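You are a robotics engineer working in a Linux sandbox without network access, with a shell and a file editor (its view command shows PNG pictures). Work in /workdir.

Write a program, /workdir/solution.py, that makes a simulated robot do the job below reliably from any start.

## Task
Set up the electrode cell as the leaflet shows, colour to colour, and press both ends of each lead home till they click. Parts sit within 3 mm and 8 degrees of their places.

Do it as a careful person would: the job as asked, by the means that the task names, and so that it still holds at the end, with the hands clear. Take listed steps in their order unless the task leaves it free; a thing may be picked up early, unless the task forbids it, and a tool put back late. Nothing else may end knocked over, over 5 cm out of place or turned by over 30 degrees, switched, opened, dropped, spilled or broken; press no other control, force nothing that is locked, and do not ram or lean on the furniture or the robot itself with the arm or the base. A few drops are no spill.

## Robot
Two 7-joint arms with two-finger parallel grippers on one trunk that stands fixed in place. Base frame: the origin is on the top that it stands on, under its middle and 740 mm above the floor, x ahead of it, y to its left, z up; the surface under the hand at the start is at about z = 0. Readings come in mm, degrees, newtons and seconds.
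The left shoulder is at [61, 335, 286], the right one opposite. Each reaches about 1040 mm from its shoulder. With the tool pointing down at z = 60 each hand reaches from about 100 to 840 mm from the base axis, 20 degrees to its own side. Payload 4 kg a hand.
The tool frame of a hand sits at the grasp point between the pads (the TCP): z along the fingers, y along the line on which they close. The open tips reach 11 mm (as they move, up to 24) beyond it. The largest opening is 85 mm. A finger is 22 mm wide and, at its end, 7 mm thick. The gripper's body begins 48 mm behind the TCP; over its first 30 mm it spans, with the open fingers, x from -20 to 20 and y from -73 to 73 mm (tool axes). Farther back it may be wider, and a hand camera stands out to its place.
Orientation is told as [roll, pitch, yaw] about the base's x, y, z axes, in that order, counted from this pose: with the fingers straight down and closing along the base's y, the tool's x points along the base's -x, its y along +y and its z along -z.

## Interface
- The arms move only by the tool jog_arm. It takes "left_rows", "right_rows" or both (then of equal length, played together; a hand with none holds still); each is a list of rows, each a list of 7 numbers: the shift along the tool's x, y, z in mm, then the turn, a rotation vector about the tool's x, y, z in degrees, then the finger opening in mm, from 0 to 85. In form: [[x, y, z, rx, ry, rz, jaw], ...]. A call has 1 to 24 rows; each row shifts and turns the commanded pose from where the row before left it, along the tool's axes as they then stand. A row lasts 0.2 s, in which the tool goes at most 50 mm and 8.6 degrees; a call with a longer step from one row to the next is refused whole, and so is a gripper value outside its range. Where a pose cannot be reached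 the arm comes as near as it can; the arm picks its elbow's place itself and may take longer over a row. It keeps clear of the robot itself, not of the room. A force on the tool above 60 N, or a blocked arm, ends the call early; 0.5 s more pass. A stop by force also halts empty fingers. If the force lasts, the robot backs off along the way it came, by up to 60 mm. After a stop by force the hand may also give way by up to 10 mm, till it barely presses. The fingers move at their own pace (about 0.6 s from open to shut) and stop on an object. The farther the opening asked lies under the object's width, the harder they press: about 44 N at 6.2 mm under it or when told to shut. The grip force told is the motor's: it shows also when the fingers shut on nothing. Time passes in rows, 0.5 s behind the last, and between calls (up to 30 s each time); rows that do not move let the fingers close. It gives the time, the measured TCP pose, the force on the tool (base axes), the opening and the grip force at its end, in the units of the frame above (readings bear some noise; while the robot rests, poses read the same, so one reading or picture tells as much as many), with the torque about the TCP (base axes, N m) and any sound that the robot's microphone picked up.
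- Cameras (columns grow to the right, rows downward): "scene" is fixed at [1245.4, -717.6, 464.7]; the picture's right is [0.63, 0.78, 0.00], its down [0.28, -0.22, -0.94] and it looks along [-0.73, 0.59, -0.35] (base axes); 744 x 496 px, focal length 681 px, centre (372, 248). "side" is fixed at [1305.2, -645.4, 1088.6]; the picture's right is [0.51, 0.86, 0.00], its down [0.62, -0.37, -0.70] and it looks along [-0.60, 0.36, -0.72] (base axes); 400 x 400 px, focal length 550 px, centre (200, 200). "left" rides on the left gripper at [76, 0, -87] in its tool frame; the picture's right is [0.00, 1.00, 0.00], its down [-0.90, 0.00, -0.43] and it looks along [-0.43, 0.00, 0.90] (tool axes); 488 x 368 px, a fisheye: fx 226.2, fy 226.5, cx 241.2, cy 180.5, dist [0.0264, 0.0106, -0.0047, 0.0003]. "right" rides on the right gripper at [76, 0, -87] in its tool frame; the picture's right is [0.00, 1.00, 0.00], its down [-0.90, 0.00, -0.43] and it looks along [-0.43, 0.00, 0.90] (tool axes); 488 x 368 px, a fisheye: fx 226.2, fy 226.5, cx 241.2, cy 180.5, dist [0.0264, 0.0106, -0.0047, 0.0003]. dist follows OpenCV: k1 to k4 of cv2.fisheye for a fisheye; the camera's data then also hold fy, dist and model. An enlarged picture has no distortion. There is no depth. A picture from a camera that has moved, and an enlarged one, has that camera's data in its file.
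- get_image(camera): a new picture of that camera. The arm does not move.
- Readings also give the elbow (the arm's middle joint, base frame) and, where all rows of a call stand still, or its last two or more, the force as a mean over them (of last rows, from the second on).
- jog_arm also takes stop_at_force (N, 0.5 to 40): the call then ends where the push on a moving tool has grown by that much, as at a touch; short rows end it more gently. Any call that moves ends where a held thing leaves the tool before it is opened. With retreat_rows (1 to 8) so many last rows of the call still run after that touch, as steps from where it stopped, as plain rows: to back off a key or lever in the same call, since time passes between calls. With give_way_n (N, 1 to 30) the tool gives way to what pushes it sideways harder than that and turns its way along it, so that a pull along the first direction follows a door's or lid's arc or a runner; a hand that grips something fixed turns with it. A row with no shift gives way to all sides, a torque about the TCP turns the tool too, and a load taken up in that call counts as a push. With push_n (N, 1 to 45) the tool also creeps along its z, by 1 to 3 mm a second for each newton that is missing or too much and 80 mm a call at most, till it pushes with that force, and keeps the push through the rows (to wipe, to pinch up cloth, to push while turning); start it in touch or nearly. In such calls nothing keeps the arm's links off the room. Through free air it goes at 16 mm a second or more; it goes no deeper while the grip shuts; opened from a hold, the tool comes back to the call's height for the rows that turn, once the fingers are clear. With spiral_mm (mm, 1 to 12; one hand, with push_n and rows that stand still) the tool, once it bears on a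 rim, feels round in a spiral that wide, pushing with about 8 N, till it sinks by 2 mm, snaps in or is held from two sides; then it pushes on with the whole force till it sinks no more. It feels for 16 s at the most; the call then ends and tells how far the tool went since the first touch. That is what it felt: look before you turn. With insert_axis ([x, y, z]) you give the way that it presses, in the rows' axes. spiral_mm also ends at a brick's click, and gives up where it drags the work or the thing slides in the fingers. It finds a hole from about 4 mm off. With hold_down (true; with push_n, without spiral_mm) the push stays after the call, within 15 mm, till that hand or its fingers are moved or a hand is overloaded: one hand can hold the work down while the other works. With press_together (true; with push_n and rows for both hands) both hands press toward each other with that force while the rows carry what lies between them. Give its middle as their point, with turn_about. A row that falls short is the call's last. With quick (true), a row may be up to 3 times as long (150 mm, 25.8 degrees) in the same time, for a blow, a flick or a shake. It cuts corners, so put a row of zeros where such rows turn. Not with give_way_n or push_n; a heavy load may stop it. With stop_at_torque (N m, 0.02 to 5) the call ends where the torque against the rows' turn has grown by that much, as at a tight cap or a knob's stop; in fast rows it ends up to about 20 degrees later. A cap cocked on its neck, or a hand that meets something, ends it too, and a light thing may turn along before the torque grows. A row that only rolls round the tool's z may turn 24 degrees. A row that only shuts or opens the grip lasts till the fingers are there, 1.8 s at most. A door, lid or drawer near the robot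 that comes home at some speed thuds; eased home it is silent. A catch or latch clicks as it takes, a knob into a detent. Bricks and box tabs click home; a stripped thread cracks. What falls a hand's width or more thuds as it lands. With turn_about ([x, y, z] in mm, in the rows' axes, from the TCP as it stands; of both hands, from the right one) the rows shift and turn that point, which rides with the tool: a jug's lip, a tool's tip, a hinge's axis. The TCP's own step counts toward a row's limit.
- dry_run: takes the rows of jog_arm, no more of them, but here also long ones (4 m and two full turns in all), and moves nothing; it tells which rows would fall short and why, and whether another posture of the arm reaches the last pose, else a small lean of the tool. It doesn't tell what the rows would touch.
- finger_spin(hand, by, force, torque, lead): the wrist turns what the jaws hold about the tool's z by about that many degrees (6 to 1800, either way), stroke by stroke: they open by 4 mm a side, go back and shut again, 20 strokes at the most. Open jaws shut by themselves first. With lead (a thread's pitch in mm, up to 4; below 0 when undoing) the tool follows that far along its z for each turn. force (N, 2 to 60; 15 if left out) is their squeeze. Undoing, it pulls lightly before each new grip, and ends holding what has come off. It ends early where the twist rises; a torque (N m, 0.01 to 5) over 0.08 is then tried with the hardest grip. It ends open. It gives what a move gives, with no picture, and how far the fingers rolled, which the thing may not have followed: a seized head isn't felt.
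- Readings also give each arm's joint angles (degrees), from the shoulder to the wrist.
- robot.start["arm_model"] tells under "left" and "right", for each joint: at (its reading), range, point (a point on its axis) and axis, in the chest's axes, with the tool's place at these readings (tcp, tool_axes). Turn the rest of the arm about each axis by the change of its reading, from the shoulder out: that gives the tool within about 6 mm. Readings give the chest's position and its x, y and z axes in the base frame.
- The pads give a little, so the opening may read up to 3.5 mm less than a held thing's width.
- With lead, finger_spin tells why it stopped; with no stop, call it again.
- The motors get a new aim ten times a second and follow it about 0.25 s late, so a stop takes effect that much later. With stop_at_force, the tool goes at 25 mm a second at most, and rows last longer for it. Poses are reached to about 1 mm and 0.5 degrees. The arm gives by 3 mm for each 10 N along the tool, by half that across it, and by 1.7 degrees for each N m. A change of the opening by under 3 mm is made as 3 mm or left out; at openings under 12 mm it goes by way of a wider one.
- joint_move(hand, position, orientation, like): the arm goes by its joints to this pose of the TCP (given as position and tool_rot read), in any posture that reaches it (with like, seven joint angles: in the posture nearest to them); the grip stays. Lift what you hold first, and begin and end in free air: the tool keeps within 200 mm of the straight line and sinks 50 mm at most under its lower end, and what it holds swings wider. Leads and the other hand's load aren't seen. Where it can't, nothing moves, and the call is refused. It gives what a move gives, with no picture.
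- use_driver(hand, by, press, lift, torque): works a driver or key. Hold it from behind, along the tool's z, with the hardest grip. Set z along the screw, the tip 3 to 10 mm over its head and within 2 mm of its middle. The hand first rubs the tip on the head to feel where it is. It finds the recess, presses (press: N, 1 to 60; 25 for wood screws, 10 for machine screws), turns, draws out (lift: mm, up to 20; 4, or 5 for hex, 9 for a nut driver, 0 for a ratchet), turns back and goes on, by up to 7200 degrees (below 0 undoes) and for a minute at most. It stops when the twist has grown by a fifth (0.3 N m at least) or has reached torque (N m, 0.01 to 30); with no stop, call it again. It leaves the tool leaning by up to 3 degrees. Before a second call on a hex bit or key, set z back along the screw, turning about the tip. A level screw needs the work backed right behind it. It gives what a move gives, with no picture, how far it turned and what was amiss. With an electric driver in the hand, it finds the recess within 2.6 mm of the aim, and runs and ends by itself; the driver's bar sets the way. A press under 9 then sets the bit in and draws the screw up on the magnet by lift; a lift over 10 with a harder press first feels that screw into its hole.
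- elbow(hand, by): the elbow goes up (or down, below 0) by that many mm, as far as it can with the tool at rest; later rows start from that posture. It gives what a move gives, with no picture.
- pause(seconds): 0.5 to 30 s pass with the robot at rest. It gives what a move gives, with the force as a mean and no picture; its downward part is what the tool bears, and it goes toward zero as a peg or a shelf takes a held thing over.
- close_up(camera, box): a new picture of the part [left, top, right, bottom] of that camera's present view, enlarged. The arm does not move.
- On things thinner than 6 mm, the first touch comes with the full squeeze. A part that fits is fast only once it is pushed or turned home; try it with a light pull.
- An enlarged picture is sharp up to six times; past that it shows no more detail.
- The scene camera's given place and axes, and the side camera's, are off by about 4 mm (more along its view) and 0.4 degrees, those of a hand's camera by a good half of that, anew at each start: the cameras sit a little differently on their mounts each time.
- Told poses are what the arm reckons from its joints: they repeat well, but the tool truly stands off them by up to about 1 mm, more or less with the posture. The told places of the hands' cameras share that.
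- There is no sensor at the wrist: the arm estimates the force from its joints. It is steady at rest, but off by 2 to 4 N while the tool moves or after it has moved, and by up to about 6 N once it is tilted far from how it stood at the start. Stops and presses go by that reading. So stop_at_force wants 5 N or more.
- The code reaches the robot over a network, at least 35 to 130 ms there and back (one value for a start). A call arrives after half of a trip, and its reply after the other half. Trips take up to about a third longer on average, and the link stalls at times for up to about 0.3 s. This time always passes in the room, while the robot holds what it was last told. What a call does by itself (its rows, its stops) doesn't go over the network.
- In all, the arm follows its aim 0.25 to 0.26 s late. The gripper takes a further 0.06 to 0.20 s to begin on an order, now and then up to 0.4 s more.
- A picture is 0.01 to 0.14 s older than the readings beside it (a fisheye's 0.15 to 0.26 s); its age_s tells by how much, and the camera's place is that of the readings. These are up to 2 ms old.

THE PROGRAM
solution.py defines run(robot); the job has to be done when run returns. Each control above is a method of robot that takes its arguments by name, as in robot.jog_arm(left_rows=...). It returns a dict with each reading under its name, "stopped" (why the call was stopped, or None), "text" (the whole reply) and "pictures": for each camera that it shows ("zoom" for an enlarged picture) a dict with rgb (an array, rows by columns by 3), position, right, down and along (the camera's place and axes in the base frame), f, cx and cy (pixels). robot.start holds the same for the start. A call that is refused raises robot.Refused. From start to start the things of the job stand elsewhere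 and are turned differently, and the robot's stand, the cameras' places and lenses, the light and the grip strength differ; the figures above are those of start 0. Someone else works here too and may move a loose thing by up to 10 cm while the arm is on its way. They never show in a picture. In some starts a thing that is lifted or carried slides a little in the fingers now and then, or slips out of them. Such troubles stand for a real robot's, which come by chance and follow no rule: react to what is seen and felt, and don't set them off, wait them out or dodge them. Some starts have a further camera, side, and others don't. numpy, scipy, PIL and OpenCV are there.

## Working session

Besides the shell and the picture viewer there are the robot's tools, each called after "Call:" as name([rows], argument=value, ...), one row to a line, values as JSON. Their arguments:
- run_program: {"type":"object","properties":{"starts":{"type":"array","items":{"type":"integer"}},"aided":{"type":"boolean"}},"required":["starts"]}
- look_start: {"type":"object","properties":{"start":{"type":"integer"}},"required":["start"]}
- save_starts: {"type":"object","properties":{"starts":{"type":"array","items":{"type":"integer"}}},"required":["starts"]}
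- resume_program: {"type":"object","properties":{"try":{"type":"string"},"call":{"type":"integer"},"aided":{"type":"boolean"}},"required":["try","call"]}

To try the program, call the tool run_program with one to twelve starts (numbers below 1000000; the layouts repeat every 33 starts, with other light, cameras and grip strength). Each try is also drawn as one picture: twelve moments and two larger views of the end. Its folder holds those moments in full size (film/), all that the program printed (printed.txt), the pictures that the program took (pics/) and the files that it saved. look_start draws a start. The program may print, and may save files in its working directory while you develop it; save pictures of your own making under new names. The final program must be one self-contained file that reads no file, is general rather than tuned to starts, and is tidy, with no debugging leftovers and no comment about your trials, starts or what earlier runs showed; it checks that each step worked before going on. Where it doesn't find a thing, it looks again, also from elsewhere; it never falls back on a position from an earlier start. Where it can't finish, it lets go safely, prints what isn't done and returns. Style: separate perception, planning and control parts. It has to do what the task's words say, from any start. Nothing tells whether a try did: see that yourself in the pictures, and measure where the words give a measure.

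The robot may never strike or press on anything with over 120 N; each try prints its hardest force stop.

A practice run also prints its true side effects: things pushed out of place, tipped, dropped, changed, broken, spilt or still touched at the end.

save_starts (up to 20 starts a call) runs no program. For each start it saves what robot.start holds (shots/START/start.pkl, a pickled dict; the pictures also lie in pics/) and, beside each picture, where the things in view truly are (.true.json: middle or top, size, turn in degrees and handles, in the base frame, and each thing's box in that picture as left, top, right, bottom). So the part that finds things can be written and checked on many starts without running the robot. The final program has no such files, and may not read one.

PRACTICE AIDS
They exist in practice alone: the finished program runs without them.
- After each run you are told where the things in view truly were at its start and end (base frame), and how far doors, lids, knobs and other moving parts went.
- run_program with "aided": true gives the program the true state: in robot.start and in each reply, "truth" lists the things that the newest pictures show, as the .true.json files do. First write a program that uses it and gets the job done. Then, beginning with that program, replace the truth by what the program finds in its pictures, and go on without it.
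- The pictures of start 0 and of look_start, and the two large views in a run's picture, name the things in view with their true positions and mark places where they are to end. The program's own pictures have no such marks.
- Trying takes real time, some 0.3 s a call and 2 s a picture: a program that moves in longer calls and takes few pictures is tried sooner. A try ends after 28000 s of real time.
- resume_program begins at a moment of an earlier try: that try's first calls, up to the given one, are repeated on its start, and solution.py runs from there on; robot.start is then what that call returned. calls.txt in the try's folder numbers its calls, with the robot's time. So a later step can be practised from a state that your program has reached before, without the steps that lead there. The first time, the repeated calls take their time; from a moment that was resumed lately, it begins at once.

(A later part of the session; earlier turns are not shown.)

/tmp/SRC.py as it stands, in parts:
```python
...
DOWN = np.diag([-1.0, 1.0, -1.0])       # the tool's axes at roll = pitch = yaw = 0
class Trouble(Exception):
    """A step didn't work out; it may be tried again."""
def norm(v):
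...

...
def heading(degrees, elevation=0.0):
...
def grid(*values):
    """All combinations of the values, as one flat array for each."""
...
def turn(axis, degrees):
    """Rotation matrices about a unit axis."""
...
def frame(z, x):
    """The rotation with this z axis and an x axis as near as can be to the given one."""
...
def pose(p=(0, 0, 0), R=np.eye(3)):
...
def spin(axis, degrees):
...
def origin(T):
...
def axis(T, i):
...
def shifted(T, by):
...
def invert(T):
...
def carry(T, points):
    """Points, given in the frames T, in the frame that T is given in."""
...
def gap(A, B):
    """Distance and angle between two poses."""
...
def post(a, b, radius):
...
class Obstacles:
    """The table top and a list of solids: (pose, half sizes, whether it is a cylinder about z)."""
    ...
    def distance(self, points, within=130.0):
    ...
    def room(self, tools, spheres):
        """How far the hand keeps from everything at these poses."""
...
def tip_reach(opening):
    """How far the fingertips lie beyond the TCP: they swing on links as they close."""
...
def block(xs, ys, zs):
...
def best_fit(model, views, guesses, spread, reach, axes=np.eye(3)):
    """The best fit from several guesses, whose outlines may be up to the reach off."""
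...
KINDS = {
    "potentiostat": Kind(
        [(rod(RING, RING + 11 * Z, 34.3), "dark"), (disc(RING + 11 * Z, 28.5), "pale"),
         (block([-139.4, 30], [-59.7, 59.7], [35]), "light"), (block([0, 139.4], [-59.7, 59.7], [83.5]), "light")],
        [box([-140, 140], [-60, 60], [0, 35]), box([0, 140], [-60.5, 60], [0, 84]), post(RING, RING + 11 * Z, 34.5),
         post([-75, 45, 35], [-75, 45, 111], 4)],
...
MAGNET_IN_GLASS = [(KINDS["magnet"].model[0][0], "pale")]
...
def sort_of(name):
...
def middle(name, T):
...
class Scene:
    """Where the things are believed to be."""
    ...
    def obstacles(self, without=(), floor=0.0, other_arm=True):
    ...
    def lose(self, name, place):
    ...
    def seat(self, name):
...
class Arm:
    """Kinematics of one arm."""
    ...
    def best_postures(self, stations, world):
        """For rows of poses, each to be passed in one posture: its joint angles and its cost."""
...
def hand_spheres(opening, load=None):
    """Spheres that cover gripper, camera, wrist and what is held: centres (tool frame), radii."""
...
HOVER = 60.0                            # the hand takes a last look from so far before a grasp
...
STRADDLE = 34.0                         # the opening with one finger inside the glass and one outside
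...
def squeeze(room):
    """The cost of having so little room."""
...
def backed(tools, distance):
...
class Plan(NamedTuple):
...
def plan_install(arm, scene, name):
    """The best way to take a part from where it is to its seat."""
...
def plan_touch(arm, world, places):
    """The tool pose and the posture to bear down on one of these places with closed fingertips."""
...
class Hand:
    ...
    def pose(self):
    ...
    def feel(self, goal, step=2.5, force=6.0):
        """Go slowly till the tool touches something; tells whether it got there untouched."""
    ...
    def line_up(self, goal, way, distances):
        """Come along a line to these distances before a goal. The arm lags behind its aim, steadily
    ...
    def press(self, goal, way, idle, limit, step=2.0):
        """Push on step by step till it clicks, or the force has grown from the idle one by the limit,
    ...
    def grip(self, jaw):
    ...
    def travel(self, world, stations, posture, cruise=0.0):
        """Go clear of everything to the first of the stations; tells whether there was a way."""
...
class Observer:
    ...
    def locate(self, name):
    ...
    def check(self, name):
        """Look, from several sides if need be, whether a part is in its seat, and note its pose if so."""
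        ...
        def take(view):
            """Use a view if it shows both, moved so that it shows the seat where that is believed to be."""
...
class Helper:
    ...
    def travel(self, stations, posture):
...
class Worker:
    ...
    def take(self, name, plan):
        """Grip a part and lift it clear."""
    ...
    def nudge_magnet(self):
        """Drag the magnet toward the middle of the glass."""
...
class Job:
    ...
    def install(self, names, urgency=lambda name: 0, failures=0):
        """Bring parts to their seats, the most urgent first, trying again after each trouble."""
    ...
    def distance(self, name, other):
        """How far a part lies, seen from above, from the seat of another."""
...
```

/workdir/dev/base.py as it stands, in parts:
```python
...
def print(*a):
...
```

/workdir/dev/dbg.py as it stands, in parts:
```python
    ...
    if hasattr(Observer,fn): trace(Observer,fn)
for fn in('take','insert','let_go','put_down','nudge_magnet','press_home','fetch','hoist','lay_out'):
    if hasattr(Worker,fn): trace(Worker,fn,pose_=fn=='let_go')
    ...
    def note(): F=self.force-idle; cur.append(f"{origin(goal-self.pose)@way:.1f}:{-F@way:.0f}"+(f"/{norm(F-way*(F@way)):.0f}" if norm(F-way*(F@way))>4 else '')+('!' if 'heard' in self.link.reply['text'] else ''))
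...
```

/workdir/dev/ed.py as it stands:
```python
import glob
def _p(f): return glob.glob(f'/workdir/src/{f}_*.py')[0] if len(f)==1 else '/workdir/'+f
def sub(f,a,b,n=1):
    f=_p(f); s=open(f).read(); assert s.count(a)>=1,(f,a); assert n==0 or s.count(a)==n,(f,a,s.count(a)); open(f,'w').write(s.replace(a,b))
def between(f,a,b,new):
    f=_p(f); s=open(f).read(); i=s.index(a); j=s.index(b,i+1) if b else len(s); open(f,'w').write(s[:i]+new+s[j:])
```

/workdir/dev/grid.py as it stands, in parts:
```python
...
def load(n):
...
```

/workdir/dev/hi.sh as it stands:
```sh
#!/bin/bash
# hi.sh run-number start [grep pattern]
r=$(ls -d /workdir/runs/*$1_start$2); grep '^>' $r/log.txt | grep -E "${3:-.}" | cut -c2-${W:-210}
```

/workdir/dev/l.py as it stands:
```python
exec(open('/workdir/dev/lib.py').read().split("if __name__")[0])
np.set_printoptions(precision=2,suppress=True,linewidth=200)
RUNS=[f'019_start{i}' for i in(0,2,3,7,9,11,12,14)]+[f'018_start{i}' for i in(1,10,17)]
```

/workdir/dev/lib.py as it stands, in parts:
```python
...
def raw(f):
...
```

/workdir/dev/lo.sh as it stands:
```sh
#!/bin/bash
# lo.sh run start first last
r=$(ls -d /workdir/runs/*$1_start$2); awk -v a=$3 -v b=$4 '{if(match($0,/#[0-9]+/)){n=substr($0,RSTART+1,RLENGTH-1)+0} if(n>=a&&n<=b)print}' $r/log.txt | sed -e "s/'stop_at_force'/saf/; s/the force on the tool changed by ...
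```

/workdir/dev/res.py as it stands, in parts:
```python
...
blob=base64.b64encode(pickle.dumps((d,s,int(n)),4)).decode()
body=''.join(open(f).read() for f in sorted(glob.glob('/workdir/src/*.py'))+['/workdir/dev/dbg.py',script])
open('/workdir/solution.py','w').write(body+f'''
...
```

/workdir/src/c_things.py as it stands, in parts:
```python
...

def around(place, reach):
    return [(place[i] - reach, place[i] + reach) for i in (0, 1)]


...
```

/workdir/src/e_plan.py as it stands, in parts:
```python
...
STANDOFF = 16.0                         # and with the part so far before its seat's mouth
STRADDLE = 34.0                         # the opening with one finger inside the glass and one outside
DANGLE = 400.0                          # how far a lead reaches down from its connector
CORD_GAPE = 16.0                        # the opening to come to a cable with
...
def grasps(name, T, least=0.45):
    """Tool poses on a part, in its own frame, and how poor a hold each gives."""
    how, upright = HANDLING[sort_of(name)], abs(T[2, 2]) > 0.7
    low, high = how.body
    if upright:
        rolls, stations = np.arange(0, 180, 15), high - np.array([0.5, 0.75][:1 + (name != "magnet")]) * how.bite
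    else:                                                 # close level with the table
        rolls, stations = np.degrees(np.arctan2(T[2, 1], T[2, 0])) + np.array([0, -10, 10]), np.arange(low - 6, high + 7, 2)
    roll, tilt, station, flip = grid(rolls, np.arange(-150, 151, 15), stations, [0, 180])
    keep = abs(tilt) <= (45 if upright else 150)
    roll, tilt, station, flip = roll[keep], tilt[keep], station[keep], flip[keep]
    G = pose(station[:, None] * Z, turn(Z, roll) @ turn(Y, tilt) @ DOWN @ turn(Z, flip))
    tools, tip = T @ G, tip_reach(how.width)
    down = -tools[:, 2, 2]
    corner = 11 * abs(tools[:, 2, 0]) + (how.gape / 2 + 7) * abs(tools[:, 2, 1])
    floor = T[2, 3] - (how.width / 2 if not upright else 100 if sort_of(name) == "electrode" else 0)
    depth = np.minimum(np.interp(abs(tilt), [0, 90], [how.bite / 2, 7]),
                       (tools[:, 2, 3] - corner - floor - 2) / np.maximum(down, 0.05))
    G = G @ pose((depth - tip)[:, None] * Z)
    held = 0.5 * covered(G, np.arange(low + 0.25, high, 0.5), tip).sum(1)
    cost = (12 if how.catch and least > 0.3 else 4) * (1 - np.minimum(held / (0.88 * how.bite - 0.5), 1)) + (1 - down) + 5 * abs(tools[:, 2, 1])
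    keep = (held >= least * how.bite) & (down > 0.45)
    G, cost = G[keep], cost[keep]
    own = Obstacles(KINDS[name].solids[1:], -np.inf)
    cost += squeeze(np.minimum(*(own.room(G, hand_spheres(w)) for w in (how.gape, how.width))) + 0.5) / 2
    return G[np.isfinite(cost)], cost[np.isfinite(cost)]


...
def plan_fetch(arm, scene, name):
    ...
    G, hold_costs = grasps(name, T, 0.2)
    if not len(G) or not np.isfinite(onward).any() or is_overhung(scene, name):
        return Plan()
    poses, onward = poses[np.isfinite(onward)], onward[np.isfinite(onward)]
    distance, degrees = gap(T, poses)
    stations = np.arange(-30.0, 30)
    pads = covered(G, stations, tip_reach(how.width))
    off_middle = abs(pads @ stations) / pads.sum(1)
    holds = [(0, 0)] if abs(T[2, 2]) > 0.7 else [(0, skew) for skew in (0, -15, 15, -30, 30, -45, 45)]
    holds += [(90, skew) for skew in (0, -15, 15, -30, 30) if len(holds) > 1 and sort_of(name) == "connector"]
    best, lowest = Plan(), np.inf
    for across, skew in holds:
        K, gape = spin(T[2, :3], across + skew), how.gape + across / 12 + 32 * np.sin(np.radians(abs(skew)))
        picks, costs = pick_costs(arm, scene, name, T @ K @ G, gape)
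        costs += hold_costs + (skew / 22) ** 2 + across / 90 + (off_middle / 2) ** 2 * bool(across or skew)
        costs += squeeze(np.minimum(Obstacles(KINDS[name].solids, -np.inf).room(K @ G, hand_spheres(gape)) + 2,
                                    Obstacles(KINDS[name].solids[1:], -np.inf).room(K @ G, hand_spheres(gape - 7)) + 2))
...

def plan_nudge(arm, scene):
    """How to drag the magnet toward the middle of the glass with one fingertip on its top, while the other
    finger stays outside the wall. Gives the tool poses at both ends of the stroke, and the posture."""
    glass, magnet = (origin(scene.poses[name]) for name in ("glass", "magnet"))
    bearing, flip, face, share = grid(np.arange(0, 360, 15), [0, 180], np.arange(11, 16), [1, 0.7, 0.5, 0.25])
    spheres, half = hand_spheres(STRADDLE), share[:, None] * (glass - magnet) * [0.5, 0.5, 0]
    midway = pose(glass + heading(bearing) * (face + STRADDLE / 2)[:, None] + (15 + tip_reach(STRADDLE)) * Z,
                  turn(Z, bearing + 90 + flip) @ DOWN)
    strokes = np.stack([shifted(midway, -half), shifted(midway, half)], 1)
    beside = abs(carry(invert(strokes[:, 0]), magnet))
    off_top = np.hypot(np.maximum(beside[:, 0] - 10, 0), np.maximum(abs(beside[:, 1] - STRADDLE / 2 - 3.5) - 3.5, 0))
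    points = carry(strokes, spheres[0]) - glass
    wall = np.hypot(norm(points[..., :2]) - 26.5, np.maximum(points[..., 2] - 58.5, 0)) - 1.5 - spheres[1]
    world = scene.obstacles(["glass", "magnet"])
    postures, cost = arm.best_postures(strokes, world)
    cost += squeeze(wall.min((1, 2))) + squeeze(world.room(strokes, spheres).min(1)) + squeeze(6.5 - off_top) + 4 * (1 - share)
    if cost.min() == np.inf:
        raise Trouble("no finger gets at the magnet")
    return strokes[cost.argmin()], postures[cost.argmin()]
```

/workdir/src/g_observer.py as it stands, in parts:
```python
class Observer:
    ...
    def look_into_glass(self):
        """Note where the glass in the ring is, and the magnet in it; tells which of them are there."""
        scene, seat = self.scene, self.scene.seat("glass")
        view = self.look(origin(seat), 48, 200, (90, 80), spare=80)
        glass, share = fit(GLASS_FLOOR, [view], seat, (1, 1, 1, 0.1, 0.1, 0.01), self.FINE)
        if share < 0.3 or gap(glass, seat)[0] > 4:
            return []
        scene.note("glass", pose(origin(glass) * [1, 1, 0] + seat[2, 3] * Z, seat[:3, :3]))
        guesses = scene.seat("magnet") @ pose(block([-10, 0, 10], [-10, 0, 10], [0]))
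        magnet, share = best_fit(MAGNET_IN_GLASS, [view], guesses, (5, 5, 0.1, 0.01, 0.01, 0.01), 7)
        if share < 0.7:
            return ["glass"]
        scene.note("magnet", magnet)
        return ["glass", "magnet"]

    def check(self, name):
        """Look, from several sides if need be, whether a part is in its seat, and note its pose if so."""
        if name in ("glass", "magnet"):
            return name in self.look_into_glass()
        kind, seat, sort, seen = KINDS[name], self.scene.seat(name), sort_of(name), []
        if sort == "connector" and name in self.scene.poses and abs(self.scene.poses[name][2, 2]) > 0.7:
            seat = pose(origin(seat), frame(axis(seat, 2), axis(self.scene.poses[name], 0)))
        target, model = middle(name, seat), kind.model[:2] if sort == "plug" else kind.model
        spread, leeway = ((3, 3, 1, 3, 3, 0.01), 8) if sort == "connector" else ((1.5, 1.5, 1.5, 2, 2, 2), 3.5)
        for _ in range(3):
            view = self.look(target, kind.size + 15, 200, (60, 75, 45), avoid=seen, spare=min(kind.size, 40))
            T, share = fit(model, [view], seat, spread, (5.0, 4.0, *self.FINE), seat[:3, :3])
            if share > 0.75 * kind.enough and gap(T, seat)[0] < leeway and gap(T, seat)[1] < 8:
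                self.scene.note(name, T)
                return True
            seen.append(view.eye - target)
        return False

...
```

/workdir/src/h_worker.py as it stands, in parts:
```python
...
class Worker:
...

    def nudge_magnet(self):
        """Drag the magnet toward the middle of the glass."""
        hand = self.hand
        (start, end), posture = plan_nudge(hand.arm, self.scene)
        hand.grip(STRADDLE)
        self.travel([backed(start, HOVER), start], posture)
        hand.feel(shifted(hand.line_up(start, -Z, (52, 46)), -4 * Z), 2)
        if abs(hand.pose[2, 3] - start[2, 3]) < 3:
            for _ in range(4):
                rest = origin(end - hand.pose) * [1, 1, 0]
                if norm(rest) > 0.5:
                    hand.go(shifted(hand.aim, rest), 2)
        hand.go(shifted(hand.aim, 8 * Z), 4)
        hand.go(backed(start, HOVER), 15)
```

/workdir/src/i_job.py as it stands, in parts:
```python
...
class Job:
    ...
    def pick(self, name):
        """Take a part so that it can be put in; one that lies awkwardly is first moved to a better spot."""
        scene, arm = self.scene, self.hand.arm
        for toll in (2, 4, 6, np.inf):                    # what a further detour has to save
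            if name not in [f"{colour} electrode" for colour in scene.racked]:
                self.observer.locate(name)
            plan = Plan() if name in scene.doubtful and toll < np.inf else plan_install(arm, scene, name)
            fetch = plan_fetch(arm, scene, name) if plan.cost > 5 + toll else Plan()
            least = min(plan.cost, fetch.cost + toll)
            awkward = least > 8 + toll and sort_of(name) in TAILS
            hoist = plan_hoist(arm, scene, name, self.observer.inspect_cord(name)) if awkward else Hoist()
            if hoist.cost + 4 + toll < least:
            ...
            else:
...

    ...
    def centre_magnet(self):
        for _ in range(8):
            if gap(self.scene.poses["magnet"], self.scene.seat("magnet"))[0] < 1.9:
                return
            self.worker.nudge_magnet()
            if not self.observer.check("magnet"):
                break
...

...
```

```bash
cd /workdir && cat > /tmp/e1.py <<'E'
exec(open('/workdir/dev/ed.py').read())
between('g','''        guesses = scene.seat("magnet") @ pose(block(''','''    def check(self''','''        places = scene.seat("magnet") @ pose(block([-10, 0, 10], [-10, 0, 10], [0]))
        flat, on_rim = (rest.attitude for rest in KINDS["magnet"].rests)
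        on_rim = (places[:, None] @ spin(Z, np.arange(0, 180, 45)) @ on_rim).reshape(-1, 4, 4)
        magnet, share = max((best_fit(MAGNET_IN_GLASS, [view], guesses, (5, 5, 0.1, 0.01, 0.01, 20), 7)
                             for guesses in (places @ flat, on_rim)), key=lambda found: found[1])
        if share < 0.42:
            return ["glass"]
        scene.note("magnet", magnet)
        return ["glass", "magnet"]

''')
sub('c','''def around(place''','''def is_upright(T):
    return abs(T[2, 2]) > 0.7


def around(place''')
sub('e','HANDLING[sort_of(name)], abs(T[2, 2]) > 0.7','HANDLING[sort_of(name)], is_upright(T)')
sub('e','holds = [(0, 0)] if abs(T[2, 2]) > 0.7 else','holds = [(0, 0)] if is_upright(T) else')
sub('g','abs(self.scene.poses[name][2, 2]) > 0.7','is_upright(self.scene.poses[name])')
between('e','def plan_nudge(',None,'''def plan_topple(arm, scene):
    """How to tip over a magnet that stands on its rim: closed fingertips drag its top toward the more open side.
    Gives the opening, the tool poses at both ends of the stroke, and the posture."""
    T, world = scene.poses["magnet"], scene.obstacles(["magnet"])
    top, ways = middle("magnet", T) + 9.5 * Z, axis(T, 2) * [[1], [-1]]
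    way = ways[Obstacles(world.solids, -np.inf).distance(top + 25 * ways).argmax()]
    for tool, posture in plan_touch(arm, world, top[None]):
        return 0, tool, shifted(tool, TOPPLE * way), posture
    raise Trouble("no finger gets at the magnet")


def plan_nudge(arm, scene):
    """How to drag the magnet toward the middle of the glass, or off its rim, with one fingertip on its top while
    the other finger stays outside the wall. Gives the same as plan_topple."""
    T = scene.poses["magnet"]
    glass, magnet = origin(scene.poses["glass"]), middle("magnet", T)
    stroke = glass - magnet if is_upright(T) else np.copysign(TOPPLE, (glass - magnet) @ axis(T, 2)) * axis(T, 2)
    bearing, flip, face, share = grid(np.arange(0, 360, 15), [0, 180], np.arange(8, 16), [1, 0.7, 0.5, 0.25])
    spheres, half = hand_spheres(STRADDLE), share[:, None] * stroke * [0.5, 0.5, 0]
    midway = pose(glass + heading(bearing) * (face + STRADDLE / 2)[:, None] + tip_reach(STRADDLE) * Z,
                  turn(Z, bearing + 90 + flip) @ DOWN)
    strokes = shifted(np.stack([shifted(midway, -half), shifted(midway, half)], 1), (15 if is_upright(T) else 23) * Z)
    beside = abs(carry(invert(strokes[:, 0]), magnet))
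    off_top = np.hypot(np.maximum(beside[:, 0] - 10, 0), np.maximum(abs(beside[:, 1] - STRADDLE / 2 - 3.5) - 3.5, 0))
    points = carry(strokes, spheres[0]) - glass
    wall = np.hypot(norm(points[..., :2]) - 26.5, np.maximum(points[..., 2] - 58.5, 0)) - 1.5 - spheres[1]
    world = scene.obstacles(["glass", "magnet"])
    postures, cost = arm.best_postures(strokes, world)
    cost += (squeeze(wall.min((1, 2))) + squeeze(world.room(strokes, spheres).min(1)) + 4 * (1 - share)
             + squeeze((6.5 if is_upright(T) else 4) - off_top))
    if cost.min() == np.inf:
        raise Trouble("no finger gets at the magnet")
    return STRADDLE, *strokes[cost.argmin()], postures[cost.argmin()]
''')
sub('e','''DANGLE = 400.0 ''','''TOPPLE = 14.0                           # how far the top of a magnet on its rim is dragged to tip it over
DANGLE = 400.0 ''')
between('h','    def nudge_magnet(',None,'''    def drag(self, opening, start, end, posture):
        """Touch the magnet's top with a fingertip, and drag it along. One that leans is touched early."""
        hand = self.hand
        hand.grip(opening)
        self.travel([backed(start, HOVER), start], posture)
        hand.feel(shifted(hand.line_up(start, axis(start, 2), (52, 46)), 4 * axis(start, 2)), 2)
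        if -3 < hand.pose[2, 3] - start[2, 3] < 14:
            for _ in range(4):
                rest = origin(end - hand.pose) * [1, 1, 0]
                if norm(rest) > 0.5:
                    hand.go(shifted(hand.aim, rest), 2)
        hand.go(shifted(hand.aim, 8 * Z), 4)
        hand.go(backed(start, HOVER), 15)
''')
sub('i','''            self.worker.nudge_magnet()
''','''            self.worker.drag(*plan_nudge(self.hand.arm, self.scene))
''')
sub('i','''            if gap(self.scene.poses["magnet"], self.scene.seat("magnet"))[0] < 1.9:
''','''            if is_upright(self.scene.poses["magnet"]) and gap(self.scene.poses["magnet"], self.scene.seat("magnet"))[0] < 1.9:
''')
sub('i','''                self.observer.locate(name)
''','''                self.observer.locate(name)
            if name == "magnet" and not is_upright(scene.poses[name]):
                self.worker.drag(*plan_topple(arm, scene))
                plan = Plan()
                continue
''')
sub('dev/dbg.py',"'nudge_magnet'","'drag'")
sub('dev/sum.py',"'nudge_magnet'","'drag'",0)
E
python3 /tmp/e1.py; cat > dev/x8.py <<'E'
def go(job):
    job.hand.jaw=16; job.worker.held=None
    job.install(['magnet'],failures=1)
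E
python3 dev/res.py 032_16 111 dev/x8.py
```

```text
(no output)
```

Call:
resume_program(try="032_start16", call=108, aided=true)

```text
start 16: the program ran to its end; ended at 426 s after 190 calls; force stops 0; side effects: potentiostat is still touched; picture: runs/036_start16/film.png
truly, at the start (base frame, mm): glass cell middle [276.0, -17.0, 30.0], turned 99.0 degrees; stirring magnet middle [428.0, 7.0, 6.0], turned 158.0 degrees; cell lid middle [478.0, -283.0, 11.0], turned 48.0 degrees; green electrode middle [267.0, -226.0, 51.0], turned 9.0 degrees; red electrode middle [188.0, -239.0, 51.0], turned 9.0 degrees; blue electrode middle [306.0, -219.0, 51.0], turned 9.0 degrees; yellow gas tube middle [227.0, -232.0, 52.0], turned 9.0 degrees; green connector middle [622.0, -16.0, 8.0], turned 152.0 degrees; green plug middle [714.0, -290.0, 6.0], turned -109.0 degrees; red connector middle [587.0, -324.0, 7.0], turned -156.0 degrees; red plug middle [811.0, -239.0, 6.0], turned 118.0 degrees; blue connector middle [481.0, 6.0, 8.0], turned 51.0 degrees; blue plug middle [733.0, -84.0, 6.0], turned 82.0 degrees; potentiostat middle [530.0, -118.0, 56.0], turned 0.0 degrees; leaflet middle [480.0, 166.0, 133.0], turned -7.0 degrees; blue lead middle [648.0, -50.0, 5.0]
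truly, at the end (base frame, mm): glass cell middle [455.0, -117.0, 65.0], turned 105.0 degrees; stirring magnet middle [454.0, -118.0, 45.0], turned 171.0 degrees; cell lid middle [478.0, -283.0, 11.0], turned 48.0 degrees; green electrode middle [267.0, -226.0, 51.0], turned 9.0 degrees; red electrode middle [188.0, -239.0, 51.0], turned 9.0 degrees; blue electrode middle [306.0, -219.0, 51.0], turned 9.0 degrees; yellow gas tube middle [227.0, -232.0, 52.0], turned 9.0 degrees; green connector middle [622.0, -16.0, 8.0], turned 152.0 degrees; green plug middle [714.0, -290.0, 6.0], turned -109.0 degrees; red connector middle [587.0, -324.0, 7.0], turned -156.0 degrees; red plug middle [811.0, -239.0, 6.0], turned 118.0 degrees; blue connector middle [481.0, 6.0, 8.0], turned 51.0 degrees; blue plug middle [733.0, -84.0, 6.0], turned 82.0 degrees; potentiostat middle [530.0, -118.0, 56.0], turned 0.0 degrees; leaflet middle [480.0, 166.0, 133.0], turned -7.0 degrees; blue lead middle [648.0, -50.0, 5.0]
```

```bash
cd /workdir && W=170 dev/lo.sh 036 16 0 150 | head -50
```

```text
  #114 t159.8 r4 [414.8, -140.2, 128.6] [0, 17, -150] F [-0.5, 0.6, -0.6] o 16.0  
>      share 0.90
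> #116 check magnet = True [ 444.2 -105.8   39. ]z[-0.0, -0.0, 1.0]y-3.1  true#116 [445, -107, 48] y174 t39 
> #116 plan_nudge  = 34.00 [432.4 -93.9  73.3]z[0.0, 0.0, -1.0]y45.0 [435.1 -96.5  73.3]z[0.0, 0.0, -1.0]y45.0  
  #117 t162.6 r1 [414.9, -140.1, 128.7] [0, 17, -150] F [-0.5, 0.7, -0.2] o 34.0  
  #118 t164.0 r4 [432.5, -94.1, 132.6] [0, 0, -135] F [-1.1, 0.5, 0.5] o 34.0  
  #119 t165.7 r2 [432.9, -93.9, 125.4] [0, 0, -135] F [-1.6, 1.1, 0.8] o 34.0 {saf: 6.0} 
  #120 t166.6 r2 [432.1, -93.8, 119.1] [0, 0, -135] F [0.5, 0.1, -0.7] o 34.0 {saf: 6.0} 
  #121 t172.0 r24 [432.7, -93.9, 76.4] [0, 0, -135] F [-0.9, 0.5, 0.7] o 34.0 {saf: 6.0} ["STOP 24 (right hand): the force on the tool changed by as much as was asked; th
  #122 t172.9 r2 [434.7, -96.1, 76.3] [0, 0, -135] F [-0.5, 0.7, 0.6] o 34.0  
  #123 t173.7 r1 [434.6, -96.1, 76.3] [0, 0, -135] F [-0.4, 0.9, 0.5] o 34.0  
  #124 t174.4 r1 [435.3, -96.6, 76.0] [0, 0, -135] F [-0.7, 1.5, 0.3] o 34.0  
  #125 t175.4 r2 [435.2, -96.9, 84.9] [0, 0, -135] F [-0.2, 1.6, -1.3] o 34.0  
  #126 t176.7 r4 [431.7, -94.4, 133.3] [0, 0, -135] F [-0.6, 0.3, -2.6] o 34.0  
> #126 drag   
  #127 t178.1 r4 [414.3, -141.1, 129.9] [0, 17, -150] F [1.3, 1.4, -1.0] o 34.0  
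>      share 0.91
> #129 check magnet = True [ 444.2 -105.8   39. ]z[-0.0, -0.0, 1.0]y1.9 d[-0.   0.1 -0. ] true#129 [444, -106, 48] y173 t35 
> #129 plan_nudge  = 34.00 [432.  -94.   73.3]z[0.0, 0.0, -1.0]y45.0 [434.6 -96.7  73.3]z[0.0, 0.0, -1.0]y45.0  
  #130 t180.7 r1 [414.2, -140.6, 129.7] [0, 17, -150] F [1.1, 1.5, -1.2] o 34.0  
  #131 t182.0 r4 [431.0, -94.3, 133.1] [0, 0, -135] F [-0.3, 1.2, -0.4] o 34.0  
  #132 t183.0 r2 [432.0, -94.3, 125.0] [0, 0, -135] F [-0.7, 1.0, -0.7] o 34.0 {saf: 6.0} 
  #133 t183.9 r2 [432.2, -94.1, 119.7] [0, 0, -135] F [-2.6, -0.4, 0.4] o 34.0 {saf: 6.0} 
  #134 t189.3 r24 [432.8, -94.2, 75.7] [0, 0, -135] F [-1.2, 0.6, 5.6] o 34.0 {saf: 6.0} 
  #135 t190.2 r2 [433.3, -94.4, 75.0] [0, 0, -135] F [-0.4, -0.5, 9.7] o 34.4 {saf: 6.0} 
  #136 t191.2 r2 [434.9, -95.8, 73.8] [0, 0, -135] F [-0.3, 1.8, 6.2] o 34.0  
  #137 t191.9 r1 [435.1, -96.6, 73.6] [0, 0, -135] F [0.6, 2.3, 4.6] o 34.0  
  #138 t192.9 r2 [432.8, -97.6, 77.6] [0, 0, -135] F [-1.8, 1.5, -0.7] o 34.0  
  #139 t194.2 r4 [432.2, -94.8, 134.6] [0, 0, -135] F [-0.3, 2.0, -0.6] o 34.0  
> #139 drag   
  #140 t195.6 r4 [414.5, -141.0, 131.1] [0, 17, -150] F [0.1, 0.8, -0.5] o 34.0  
>      share 0.99
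> #142 check magnet = True [ 444.2 -108.3   39. ]z[-0.0, -0.0, 1.0]y-0.7 d[ 0.1 -2.5  0. ] true#142 [445, -109, 45] y172 t0 
> #142 plan_nudge  = 34.00 [431.8 -94.5  73.3]z[0.0, 0.0, -1.0]y45.0 [434.3 -96.7  73.3]z[0.0, 0.0, -1.0]y45.0  
  #143 t198.2 r1 [414.7, -141.0, 131.1] [0, 17, -150] F [-0.2, 0.8, -0.5] o 34.0  
  #144 t199.6 r4 [430.9, -95.3, 133.5] [0, 0, -135] F [-0.9, 0.2, -0.3] o 34.0  
  #145 t200.5 r2 [431.6, -95.0, 125.9] [0, 0, -135] F [0.3, 0.4, 0.4] o 34.0 {saf: 6.0} 
  #146 t201.5 r2 [431.9, -94.8, 119.7] [0, 0, -135] F [-1.4, 0.0, 0.6] o 34.0 {saf: 6.0} 
  #147 t206.8 r24 [431.8, -94.7, 74.4] [0, 0, -135] F [-1.9, 2.2, 1.0] o 34.0 {saf: 6.0} 
  #148 t207.8 r2 [432.3, -94.4, 72.7] [0, 0, -135] F [-3.2, 1.2, 5.2] o 34.0 {saf: 6.0} 
  #149 t208.7 r2 [434.1, -95.7, 72.7] [0, 0, -135] F [-2.1, 2.2, 4.7] o 34.0  
  #150 t209.5 r1 [434.7, -96.5, 72.4] [0, 0, -135] F [-2.0, 2.3, 4.6] o 34.0  
```

```bash
cd /workdir && W=170 dev/hi.sh 036 16 'check|plan_nudge|attempt|EXC'; W=150 dev/lo.sh 036 16 290 310 | tail -22
```

```text
 #116 check magnet = True [ 444.2 -105.8   39. ]z[-0.0, -0.0, 1.0]y-3.1  true#116 [445, -107, 48] y174 t39 
 #116 plan_nudge  = 34.00 [432.4 -93.9  73.3]z[0.0, 0.0, -1.0]y45.0 [435.1 -96.5  73.3]z[0.0, 0.0, -1.0]y45.0  
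 #129 check magnet = True [ 444.2 -105.8   39. ]z[-0.0, -0.0, 1.0]y1.9 d[-0.   0.1 -0. ] true#129 [444, -106, 48] y173 t35 
 #129 plan_nudge  = 34.00 [432.  -94.   73.3]z[0.0, 0.0, -1.0]y45.0 [434.6 -96.7  73.3]z[0.0, 0.0, -1.0]y45.0  
 #142 check magnet = True [ 444.2 -108.3   39. ]z[-0.0, -0.0, 1.0]y-0.7 d[ 0.1 -2.5  0. ] true#142 [445, -109, 45] y172 t0 
 #142 plan_nudge  = 34.00 [431.8 -94.5  73.3]z[0.0, 0.0, -1.0]y45.0 [434.3 -96.7  73.3]z[0.0, 0.0, -1.0]y45.0  
 #155 check magnet = True [ 446.  -110.6   39. ]z[-0.0, -0.0, 1.0]y1.6 d[ 1.8 -2.3  0. ] true#155 [446, -111, 45] y172 t0 
 #155 plan_nudge  = 34.00 [ 428.1 -101.6   73.3]z[0.0, 0.0, -1.0]y60.0 [ 430.5 -103.3   73.3]z[0.0, 0.0, -1.0]y60.0  
 #168 check magnet = True [ 447.  -110.9   39. ]z[-0.0, -0.0, 1.0]y-0.1 d[ 0.9 -0.2 -0. ] true#168 [447, -112, 45] y172 t0 
 #168 plan_nudge  = 34.00 [ 428.4 -101.3   73.3]z[0.0, 0.0, -1.0]y60.0 [ 430.5 -102.9   73.3]z[0.0, 0.0, -1.0]y60.0  
 #183 check magnet = True [ 445.5 -114.4   39. ]z[-0.0, -0.0, 1.0]y-0.1 d[-1.5 -3.5  0. ] true#183 [446, -115, 45] y171 t0 
 #183 plan_nudge  = 34.00 [ 424.6 -109.5   73.3]z[0.0, 0.0, -1.0]y75.0 [ 426.9 -110.3   73.3]z[0.0, 0.0, -1.0]y75.0  
 #197 check magnet = True [ 446.1 -116.4   39. ]z[-0.0, -0.0, 1.0]y0.7 d[ 0.7 -2.  -0. ] true#197 [446, -117, 45] y171 t0 
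 #197 plan_nudge  = 34.00 [ 423.8 -109.6   73.3]z[0.0, 0.0, -1.0]y75.0 [ 428.2 -110.2   73.3]z[0.0, 0.0, -1.0]y75.0  
 #209 check magnet = True [ 447.4 -117.1   39. ]z[-0.0, -0.0, 1.0]y0.3 d[ 1.3 -0.7  0. ] true#209 [448, -118, 45] y171 t0 
 #209 plan_nudge  = 34.00 [ 423.3 -117.1   73.3]z[0.0, 0.0, -1.0]y90.0 [ 427.3 -117.2   73.3]z[0.0, 0.0, -1.0]y90.0  
 #222 check magnet = True [ 449.1 -117.1   39. ]z[-0.0, -0.0, 1.0]y0.0 d[ 1.7 -0.   0. ] true#222 [449, -117, 45] y171 t0 
#222 attempt magnet TROUBLE the magnet doesn't get to the middle of the glass true#222 [449, -117, 45] y171 t0
 #225 check magnet = True [ 449.1 -117.1   39. ]z[-0.0, -0.0, 1.0]y-0.3 d[ 0.  0. -0.] true#225 [449, -117, 45] y171 t0 
 #225 plan_nudge  = 34.00 [ 423.4 -117.3   73.3]z[0.0, 0.0, -1.0]y90.0 [ 428.  -117.5   73.3]z[0.0, 0.0, -1.0]y90.0  
 #238 check magnet = True [ 451.5 -118.9   39. ]z[-0.0, -0.0, 1.0]y0.5 d[ 2.3 -1.9  0. ] true#238 [451, -119, 45] y171 t0 
 #238 plan_nudge  = 34.00 [ 424.6 -126.    73.3]z[0.0, 0.0, -1.0]y105.0 [ 428.9 -124.5   73.3]z[0.0, 0.0, -1.0]y105.0  
 #251 check magnet = True [ 451.9 -117.5   39. ]z[-0.0, -0.0, 1.0]y0.3 d[ 0.4  1.4 -0. ] true#251 [452, -118, 45] y171 t0 
 #251 plan_nudge  = 34.00 [ 424.7 -124.9   73.3]z[0.0, 0.0, -1.0]y105.0 [ 428.3 -124.    73.3]z[0.0, 0.0, -1.0]y105.0  
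 #265 check magnet = True [ 453.4 -118.5   39. ]z[-0.0, -0.0, 1.0]y0.1 d[ 1.5 -1.   0. ] true#265 [453, -119, 45] y171 t0 
 #265 plan_nudge  = 34.00 [ 428.5 -132.9   73.3]z[0.0, 0.0, -1.0]y-60.0 [ 430.7 -131.6   73.3]z[0.0, 0.0, -1.0]y-60.0  
 #277 check magnet = True [ 453.5 -117.2   39. ]z[-0.0, -0.0, 1.0]y0.5 d[ 0.   1.3 -0. ] true#277 [453, -118, 45] y171 t0 
 #277 plan_nudge  = 34.00 [ 425.5 -124.6   73.3]z[0.0, 0.0, -1.0]y105.0 [ 427.6 -123.8   73.3]z[0.0, 0.0, -1.0]y105.0  
 #290 check magnet = True [ 453.7 -117.9   39. ]z[-0.0, -0.0, 1.0]y0.1 d[ 0.2 -0.6 -0. ] true#290 [454, -118, 45] y171 t0 
 #290 plan_nudge  = 34.00 [ 428.6 -132.4   73.3]z[0.0, 0.0, -1.0]y-60.0 [ 430.3 -131.4   73.3]z[0.0, 0.0, -1.0]y-60.0  
 #301 check magnet = True [ 454. -117.   39.]z[-0.0, -0.0, 1.0]y0.1 d[ 0.3  0.9 -0. ] true#301 [454, -118, 45] y171 t0 
#301 attempt magnet  cpu6
> #290 check magnet = True [ 453.7 -117.9   39. ]z[-0.0, -0.0, 1.0]y0.1 d[ 0.2 -0.6 -0. ] true#290 [454, -118, 45] y171 t0 
> #290 plan_nudge  = 34.00 [ 428.6 -132.4   73.3]z[0.0, 0.0, -1.0]y-60.0 [ 430.3 -131.4   73.3]z[0.0, 0.0, -1.0]y-60.0  
  #291 t407.9 r1 [455.1, -161.4, 128.9] [0, 17, -90] F [-1.0, 1.4, 0.4] o 34.0  
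  #292 t412.8 r21 [428.9, -132.7, 133.9] [0, 0, 120] F [-1.3, 0.0, -0.6] o 34.0  
  #293 t413.8 r2 [429.3, -132.6, 125.9] [0, 0, 120] F [-0.8, 0.9, 0.2] o 34.0 {saf: 6.0} 
  #294 t414.7 r2 [428.8, -132.6, 119.2] [0, 0, 120] F [-1.5, 2.0, -0.7] o 34.0 {saf: 6.0} 
  #295 t420.4 r24 [428.6, -132.7, 72.7] [0, 0, 120] F [-0.6, 0.4, 2.1] o 34.0 {saf: 6.0} ["STOP 24 (right hand): the force on the tool changed by as m
  #296 t421.3 r2 [430.2, -131.3, 72.8] [0, 0, 120] F [-1.0, -0.1, 0.4] o 34.0  
  #297 t422.3 r2 [430.1, -131.3, 80.7] [0, 0, 120] F [-1.5, 2.1, -0.9] o 34.0  
  #298 t423.6 r4 [429.1, -132.8, 133.5] [0, 0, 120] F [-1.6, 1.6, -1.3] o 34.0  
> #298 drag   
  #299 t424.8 r3 [431.5, -76.3, 130.6] [0, 17, 120] F [-3.0, -1.2, 0.8] o 34.0  
>      share 0.88
> #301 check magnet = True [ 454. -117.   39.]z[-0.0, -0.0, 1.0]y0.1 d[ 0.3  0.9 -0. ] true#301 [454, -118, 45] y171 t0 
>#301 attempt magnet  cpu6
> end cpu 13 clock 425.9
```

```bash
cd /workdir && cat > dev/t30.py <<'E'
exec(open('/workdir/dev/l.py').read())
for op in (26,30,34,38,44,50):
  spheres=hand_spheres(op); out=[]
  for depth in (15,):
    for face in range(2,18,2):
        w=[]
        for t in (0,4,8):
            T=pose([t,face+op/2,depth+tip_reach(op)],DOWN); p=carry(T,spheres[0])
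            w.append((np.hypot(norm(p[:,:2])-26.5,np.maximum(p[:,2]-58.5,0))-1.5-spheres[1]).min())
        out.append(f"{face}:"+'/'.join(f'{x:.1f}' for x in w))
  print(op,*out)
E
python3 dev/t30.py
```

```text
26 2:-4.7/-4.9/-5.7 4:-3.9/-4.5/-5.2 6:-2.8/-3.7/-5.0 8:-1.5/-2.7/-4.9 10:-0.1/-1.5/-5.1 12:1.4/-1.6/-5.4 14:1.4/-2.2/-5.9 16:0.3/-3.1/-6.6
30 2:-4.7/-4.9/-5.7 4:-3.9/-4.5/-5.2 6:-2.8/-3.7/-5.0 8:-1.5/-2.7/-4.9 10:-0.1/-1.5/-5.1 12:1.4/-1.6/-5.4 14:1.4/-2.2/-5.9 16:0.3/-3.1/-6.6
34 2:-4.7/-4.9/-5.7 4:-3.9/-4.5/-5.2 6:-2.8/-3.7/-5.0 8:-1.5/-2.7/-4.9 10:-0.1/-1.5/-5.1 12:1.4/-1.6/-5.4 14:1.4/-2.2/-5.9 16:0.3/-3.1/-6.6
38 2:-4.7/-4.9/-5.7 4:-3.9/-4.5/-5.2 6:-2.8/-3.7/-5.0 8:-1.5/-2.7/-4.9 10:-0.1/-1.5/-5.1 12:1.4/-1.6/-5.4 14:1.4/-2.2/-5.9 16:0.3/-3.1/-6.6
44 2:-4.7/-4.9/-5.7 4:-3.9/-4.5/-5.2 6:-2.8/-3.7/-5.0 8:-1.5/-2.7/-4.9 10:-0.1/-1.5/-5.1 12:1.4/-1.6/-5.4 14:1.4/-2.2/-5.9 16:0.3/-3.1/-6.6
50 2:-4.7/-4.9/-5.7 4:-3.9/-4.5/-5.2 6:-2.8/-3.7/-5.0 8:-1.5/-2.7/-4.9 10:-0.1/-1.5/-5.1 12:1.4/-1.6/-5.4 14:1.4/-2.2/-5.9 16:0.3/-3.1/-6.6
```

```bash
cd /workdir && cat > dev/t30.py <<'E'
exec(open('/workdir/dev/l.py').read())
W=Obstacles([post(0*Z,11*Z,34.5)],0)
for op,tilt in ((34,0),(36,5),(40,8),(42,10),(46,10),(44,12)):
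    spheres=hand_spheres(op); out=[]
    for face in range(0,18,2):
        w=[]
        for t in (0,4,7):
            T=pose([t,face,15],turn(X,-tilt)@DOWN)@pose([0,op/2,-tip_reach(op)]); p=carry(T,spheres[0])
            w.append(min((np.hypot(norm(p[:,:2])-26.5,np.maximum(p[:,2]-58.5,0))-1.5-spheres[1]).min(),W.room(T,spheres)))
        out.append(f"{face}:"+'/'.join(f'{x:.1f}' for x in w))
    print(op,tilt,*out)
E
python3 dev/t30.py
```

```text
34 0 0:-5.0/-4.9/-5.3 2:-4.7/-4.9/-5.0 4:-3.9/-4.5/-4.9 6:-2.8/-3.7/-4.4 8:-1.5/-2.7/-3.9 10:-0.1/-1.5/-4.1 12:1.4/-1.6/-4.5 14:1.4/-2.2/-5.0 16:0.3/-3.1/-5.7
36 5 0:-1.9/-2.4/-4.2 2:-0.9/-1.7/-3.9 4:0.3/-0.9/-3.9 6:1.6/-1.1/-4.0 8:2.3/-1.5/-4.3 10:1.5/-2.1/-4.9 12:0.4/-2.9/-5.6 14:-0.8/-3.9/-6.4 16:-2.1/-5.1/-7.4
40 8 0:0.4/-0.9/-3.9 2:1.5/-0.9/-3.8 4:2.8/-1.1/-4.0 6:2.2/-1.6/-4.4 8:1.3/-2.2/-5.0 10:0.3/-3.1/-5.7 12:-1.0/-4.1/-6.6 14:-2.4/-5.3/-7.5 16:-3.9/-6.5/-8.6
42 10 0:1.9/-0.9/-3.8 2:2.9/-1.0/-4.0 4:2.3/-1.4/-4.3 6:1.5/-2.1/-4.8 8:0.5/-2.9/-5.5 10:-0.7/-3.9/-6.4 12:-2.1/-5.0/-7.3 14:-3.5/-6.2/-8.4 16:-5.1/-7.5/-9.3
46 10 0:1.9/-0.9/-3.8 2:2.9/-1.0/-4.0 4:2.3/-1.4/-4.3 6:1.5/-2.1/-4.8 8:0.5/-2.9/-5.5 10:-0.7/-3.9/-6.4 12:-2.1/-5.0/-7.3 14:-3.5/-6.2/-8.4 16:-5.1/-7.5/-9.3
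44 12 0:2.9/-1.0/-3.9 2:2.5/-1.3/-4.2 4:1.7/-1.9/-4.7 6:0.7/-2.7/-5.4 8:-0.5/-3.7/-6.2 10:-1.8/-4.8/-7.1 12:-3.2/-6.0/-8.2 14:-4.7/-7.3/-9.2 16:-6.3/-8.6/-9.9
```

```bash
cd /workdir && cat > /tmp/e1.py <<'E'
exec(open('/workdir/dev/ed.py').read())
between('e','''    bearing, flip, face, share = grid(''','''    points = carry(strokes''','''    bearing, flip, lean, radius, share = grid(np.arange(0, 360, 15), [0, 180], [3, 8], np.arange(2, 14), [1, 0.7, 0.5, 0.3])
    spheres, half = hand_spheres(STRADDLE), share[:, None] * stroke * [0.5, 0.5, 0]
    edges = pose(glass + heading(bearing) * radius[:, None] + (15 if is_upright(T) else 23) * Z,
                 turn(Z, bearing - 90) @ turn(X, -lean) @ DOWN)         # of the fingertip, halfway along
    midway = edges @ pose([0, STRADDLE / 2, -tip_reach(STRADDLE)]) @ spin(Z, flip)
    strokes = np.stack([shifted(midway, -half), shifted(midway, half)], 1)
    beside = abs(carry(invert(shifted(edges, -half)), magnet))
    off_top = np.hypot(np.maximum(beside[:, 0] - 10, 0), beside[:, 1])
''')
sub('e','''squeeze(world.room(strokes, spheres).min(1)) + 4 * (1 - share)
             + squeeze((6.5 if is_upright(T) else 4) - off_top))''','''squeeze(world.room(strokes, spheres).min(1)) + 4 * (1 - share)
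             + squeeze((7.5 if is_upright(T) else 4.5) - off_top))''')
sub('e','STRADDLE = 34.0','STRADDLE = 40.0')
sub('h','''        if -3 < hand.pose[2, 3] - start[2, 3] < 14:
''','''        if -3 < hand.pose[2, 3] - start[2, 3] < 14:
            hand.press(shifted(start, -3 * Z), -Z, idle, 5, 1)
''')
sub('h','''        hand.feel(shifted(hand.line_up(start, axis(start, 2), (52, 46)), 4 * axis(start, 2)), 2)
''','''        aim, idle = hand.line_up(start, axis(start, 2), (52, 46)), hand.force
        hand.feel(backed(aim, -3), 2)
''')
sub('h','''        hand.go(shifted(hand.aim, 8 * Z), 4)
        hand.go(backed(start, HOVER), 15)''','''        hand.go(backed(hand.aim, 8), 4)
        hand.go(backed(hand.aim, HOVER), 15)''')
E
python3 /tmp/e1.py; cat > dev/x9.py <<'E'
def go(job):
    h=job.hand; S=job.scene; W=job.worker; O=job.observer; h.jaw=15.5
    def stand():
        "the magnet is held, 25 mm up"
        A=h.aim; tip=A@pose(tip_reach(19)*Z)
        for sgn in (1,-1):
          for yaw in range(0,360,30):
            T=pose([470,-270,15],turn(Z,yaw)@turn(Y,68*sgn)@DOWN)@pose(-tip_reach(19)*Z); w=S.obstacles(['magnet'])
            q,c=h.arm.best_postures(np.array([[shifted(T,60*Z),T]]),w)
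            if c[0]<4 and w.room(T,hand_spheres(19))>1 and h.travel(w,[shifted(T,60*Z),T],q[0]):
                h.go(T,5); h.grip(30); h.go(backed(h.aim,40),10); h.go(shifted(h.aim,80*Z)); S.lose('magnet',np.array([470,-270,0.])); return
    stand(); O.locate('magnet')
    W.drag(*plan_topple(h.arm,S)); O.locate('magnet')
    if is_upright(S.poses['magnet']):
        p=plan_install(h.arm,S,'magnet'); W.take('magnet',p); stand(); O.locate('magnet')
    T=S.poses['magnet']; c=middle('magnet',T)
    if not is_upright(T):
        tools=pose(c+(tip_reach(11)+2)*Z,frame(-Z,np.cross(axis(T,2),Z)*[[1],[-1]])); q,cost=h.arm.best_postures(np.stack([backed(tools,60),tools],1),S.obstacles(['magnet'])); i=cost.argmin()
        h.grip(22); h.travel(S.obstacles(),[backed(tools[i],60),tools[i]],q[i]); h.feel(tools[i]); h.grip(5); h.go(backed(tools[i],60)); del S.poses['magnet']
        G=pose(origin(S.seat('magnet'))+(tip_reach(11)+2+9.5+5)*Z,tools[i][:3,:3]); h.travel(S.obstacles(),[backed(G,70)],q[i]); h.feel(h.line_up(G,-Z,(60,55))); h.grip(15); h.grip(12); h.go(backed(G,70),10)
    job.install(['magnet'],failures=1)
E
python3 dev/res.py 032_16 96 dev/x9.py
```

```text
(no output)
```

Call:
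resume_program(try="032_start16", call=101, aided=true)

```text
start 16: the program ran to its end; ended at 274 s after 96 calls; force stops 0; side effects: none; picture: runs/037_start16/film.png
truly, at the start (base frame, mm): glass cell middle [276.0, -17.0, 30.0], turned 99.0 degrees; stirring magnet middle [428.0, 7.0, 6.0], turned 158.0 degrees; cell lid middle [478.0, -283.0, 11.0], turned 48.0 degrees; green electrode middle [267.0, -226.0, 51.0], turned 9.0 degrees; red electrode middle [188.0, -239.0, 51.0], turned 9.0 degrees; blue electrode middle [306.0, -219.0, 51.0], turned 9.0 degrees; yellow gas tube middle [227.0, -232.0, 52.0], turned 9.0 degrees; green connector middle [622.0, -16.0, 8.0], turned 152.0 degrees; green plug middle [714.0, -290.0, 6.0], turned -109.0 degrees; red connector middle [587.0, -324.0, 7.0], turned -156.0 degrees; red plug middle [811.0, -239.0, 6.0], turned 118.0 degrees; blue connector middle [481.0, 6.0, 8.0], turned 51.0 degrees; blue plug middle [733.0, -84.0, 6.0], turned 82.0 degrees; potentiostat middle [530.0, -118.0, 56.0], turned 0.0 degrees; leaflet middle [480.0, 166.0, 133.0], turned -7.0 degrees; blue lead middle [648.0, -50.0, 5.0]
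truly, at the end (base frame, mm): glass cell middle [455.0, -117.0, 65.0], turned 105.0 degrees; stirring magnet middle [632.0, -33.0, 6.0], turned -106.0 degrees; cell lid middle [478.0, -283.0, 11.0], turned 48.0 degrees; green electrode middle [267.0, -226.0, 51.0], turned 9.0 degrees; red electrode middle [188.0, -239.0, 51.0], turned 9.0 degrees; blue electrode middle [306.0, -219.0, 51.0], turned 9.0 degrees; yellow gas tube middle [227.0, -232.0, 52.0], turned 9.0 degrees; green connector middle [615.0, -22.0, 14.0], turned 111.0 degrees; green plug middle [714.0, -290.0, 6.0], turned -107.0 degrees; red connector middle [590.0, -242.0, 7.0], turned -81.0 degrees; red plug middle [811.0, -239.0, 6.0], turned 101.0 degrees; blue connector middle [483.0, 5.0, 8.0], turned 40.0 degrees; blue plug middle [733.0, -85.0, 6.0], turned 83.0 degrees; electrode holder middle [247.0, -229.0, 27.0], turned 9.0 degrees; potentiostat middle [530.0, -118.0, 56.0], turned 0.0 degrees; blue lead middle [651.0, -55.0, 5.0]
EXC Trouble("the magnet isn't found")
```

```bash
cd /workdir && W=190 dev/hi.sh 037 16 'check|plan_nudge|attempt|EXC|inspect|press|take' | head -50
```

```text
#101 inspect magnet = False [428.    8.   -0.7]z[0.0, 0.0, 1.0]y-0.2  true#101 [408, -8, 81] y174 t8 
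#105 inspect magnet TROUBLE the arm was stopped on its way true#105 [309, 55, 7] y-68 t173
#108 inspect magnet = False 
#117 inspect magnet = True [307.   57.8  -0.3]z[-0.0, -0.0, 1.0]y-0.4  true#117 [307, 57, 6] y-68 t180 
#131 inspect magnet = True [307.3  57.7   0.1]z[-0.0, -0.0, 1.0]y0.2 d[ 0.3 -0.1  0.4] true#131 [307, 57, 6] y-68 t180 
#140 take magnet  
#158 inspect magnet TROUBLE there is no place to look from true#158 [395, 74, 72] y-35 t146
#159 inspect magnet TROUBLE the arm was stopped on its way true#159 [632, -33, 6] y-106 t179
#162 inspect magnet = False 
#180 inspect magnet = False 
#186 inspect magnet = False 
#189 inspect magnet = False 
#192 inspect magnet = False 
 EXC Trouble("the magnet isn't found") ['run:2525', '_run:2564', 'go:2542', 'locate:1796']
```

```bash
cd /workdir && cat > /tmp/t.py <<'E'
exec(open('/workdir/dev/l.py').read())
st=pickle.load(open('/workdir/runs/032_start16/v/start.pk','rb')); arm=Arm(st['arm_model']['right'],pose(st['chest position'],np.array(st['chest axes']).T))
d=raw(glob.glob('/workdir/runs/032_start16/v/v0096*')[0]); S=Scene(-1); S.poses=d['poses']; S.seated=d['seated']; w=S.obstacles(['magnet'])
for p in ([700,-340,16],[380,-330,16],[750,-380,16],[660,-220,16]):
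  for tilt in (64,-64):
    yaw=np.arange(0,360,30.); T=pose(p,turn(Z,yaw)@turn(Y,tilt)@DOWN)@pose(-tip_reach(19)*Z)
    q,c=arm.best_postures(np.stack([shifted(T,60*Z),T],1),w); r=w.room(T,hand_spheres(19))
    print(p,tilt,[(int(y),round(float(a),1),round(float(b))) for y,a,b in zip(yaw,c,r) if a<9])
E
python3 /tmp/t.py
```

```text
[700, -340, 16] 64 [(90, 2.0, -19), (120, 0.5, -32), (150, 0.5, 7), (180, 0.9, 7), (210, 0.4, 7), (240, 0.5, 7), (270, 2.5, 7)]
[700, -340, 16] -64 [(0, 1.9, -27), (30, 0.9, -27), (60, 0.3, -27), (90, 2.4, -27), (270, 2.0, -27), (300, 0.3, -32), (330, 1.1, -27)]
[380, -330, 16] 64 [(30, 2.4, -9), (60, 1.5, -30), (90, 1.3, -8), (120, 1.6, -48), (240, 1.6, 7), (270, 1.3, 7), (300, 1.3, 7), (330, 2.2, 7)]
[380, -330, 16] -64 [(60, 1.2, -27), (90, 0.4, -27), (120, 0.6, -27), (150, 1.3, -27), (180, 2.0, -27), (210, 1.4, -27), (240, 0.7, -30), (270, 0.4, -27), (300, 1.2, -48)]
[750, -380, 16] 64 [(120, 0.6, -14), (150, 0.3, 7), (180, 0.5, 7), (210, 0.3, 7), (240, 0.4, 7)]
[750, -380, 16] -64 [(0, 1.5, -27), (30, 0.6, -27), (60, 0.3, -27), (300, 0.4, -27), (330, 1.0, -27)]
[660, -220, 16] 64 [(120, 0.5, -59), (150, 0.5, -53), (180, 1.1, -31), (210, 0.8, 3), (240, 0.4, 7), (270, 0.6, 7)]
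[660, -220, 16] -64 [(0, 2.2, -31), (30, 1.8, -27), (60, 0.4, -27), (90, 0.4, -27), (300, 0.3, -53), (330, 0.8, -53)]
```

```bash
cd /workdir && sed -i 's/pose(\[470,-270,15\],turn(Z,yaw)@turn(Y,68\*sgn)/pose([380,-340,14],turn(Z,yaw)@turn(Y,69*sgn)/; s/range(0,360,30)/(270,300,240)/; s/np.array(\[470,-270,0.\])/np.array([380,-340,0.])/' dev/x9.py && python3 dev/res.py 032_16 96 dev/x9.py
```

```text
(no output)
```

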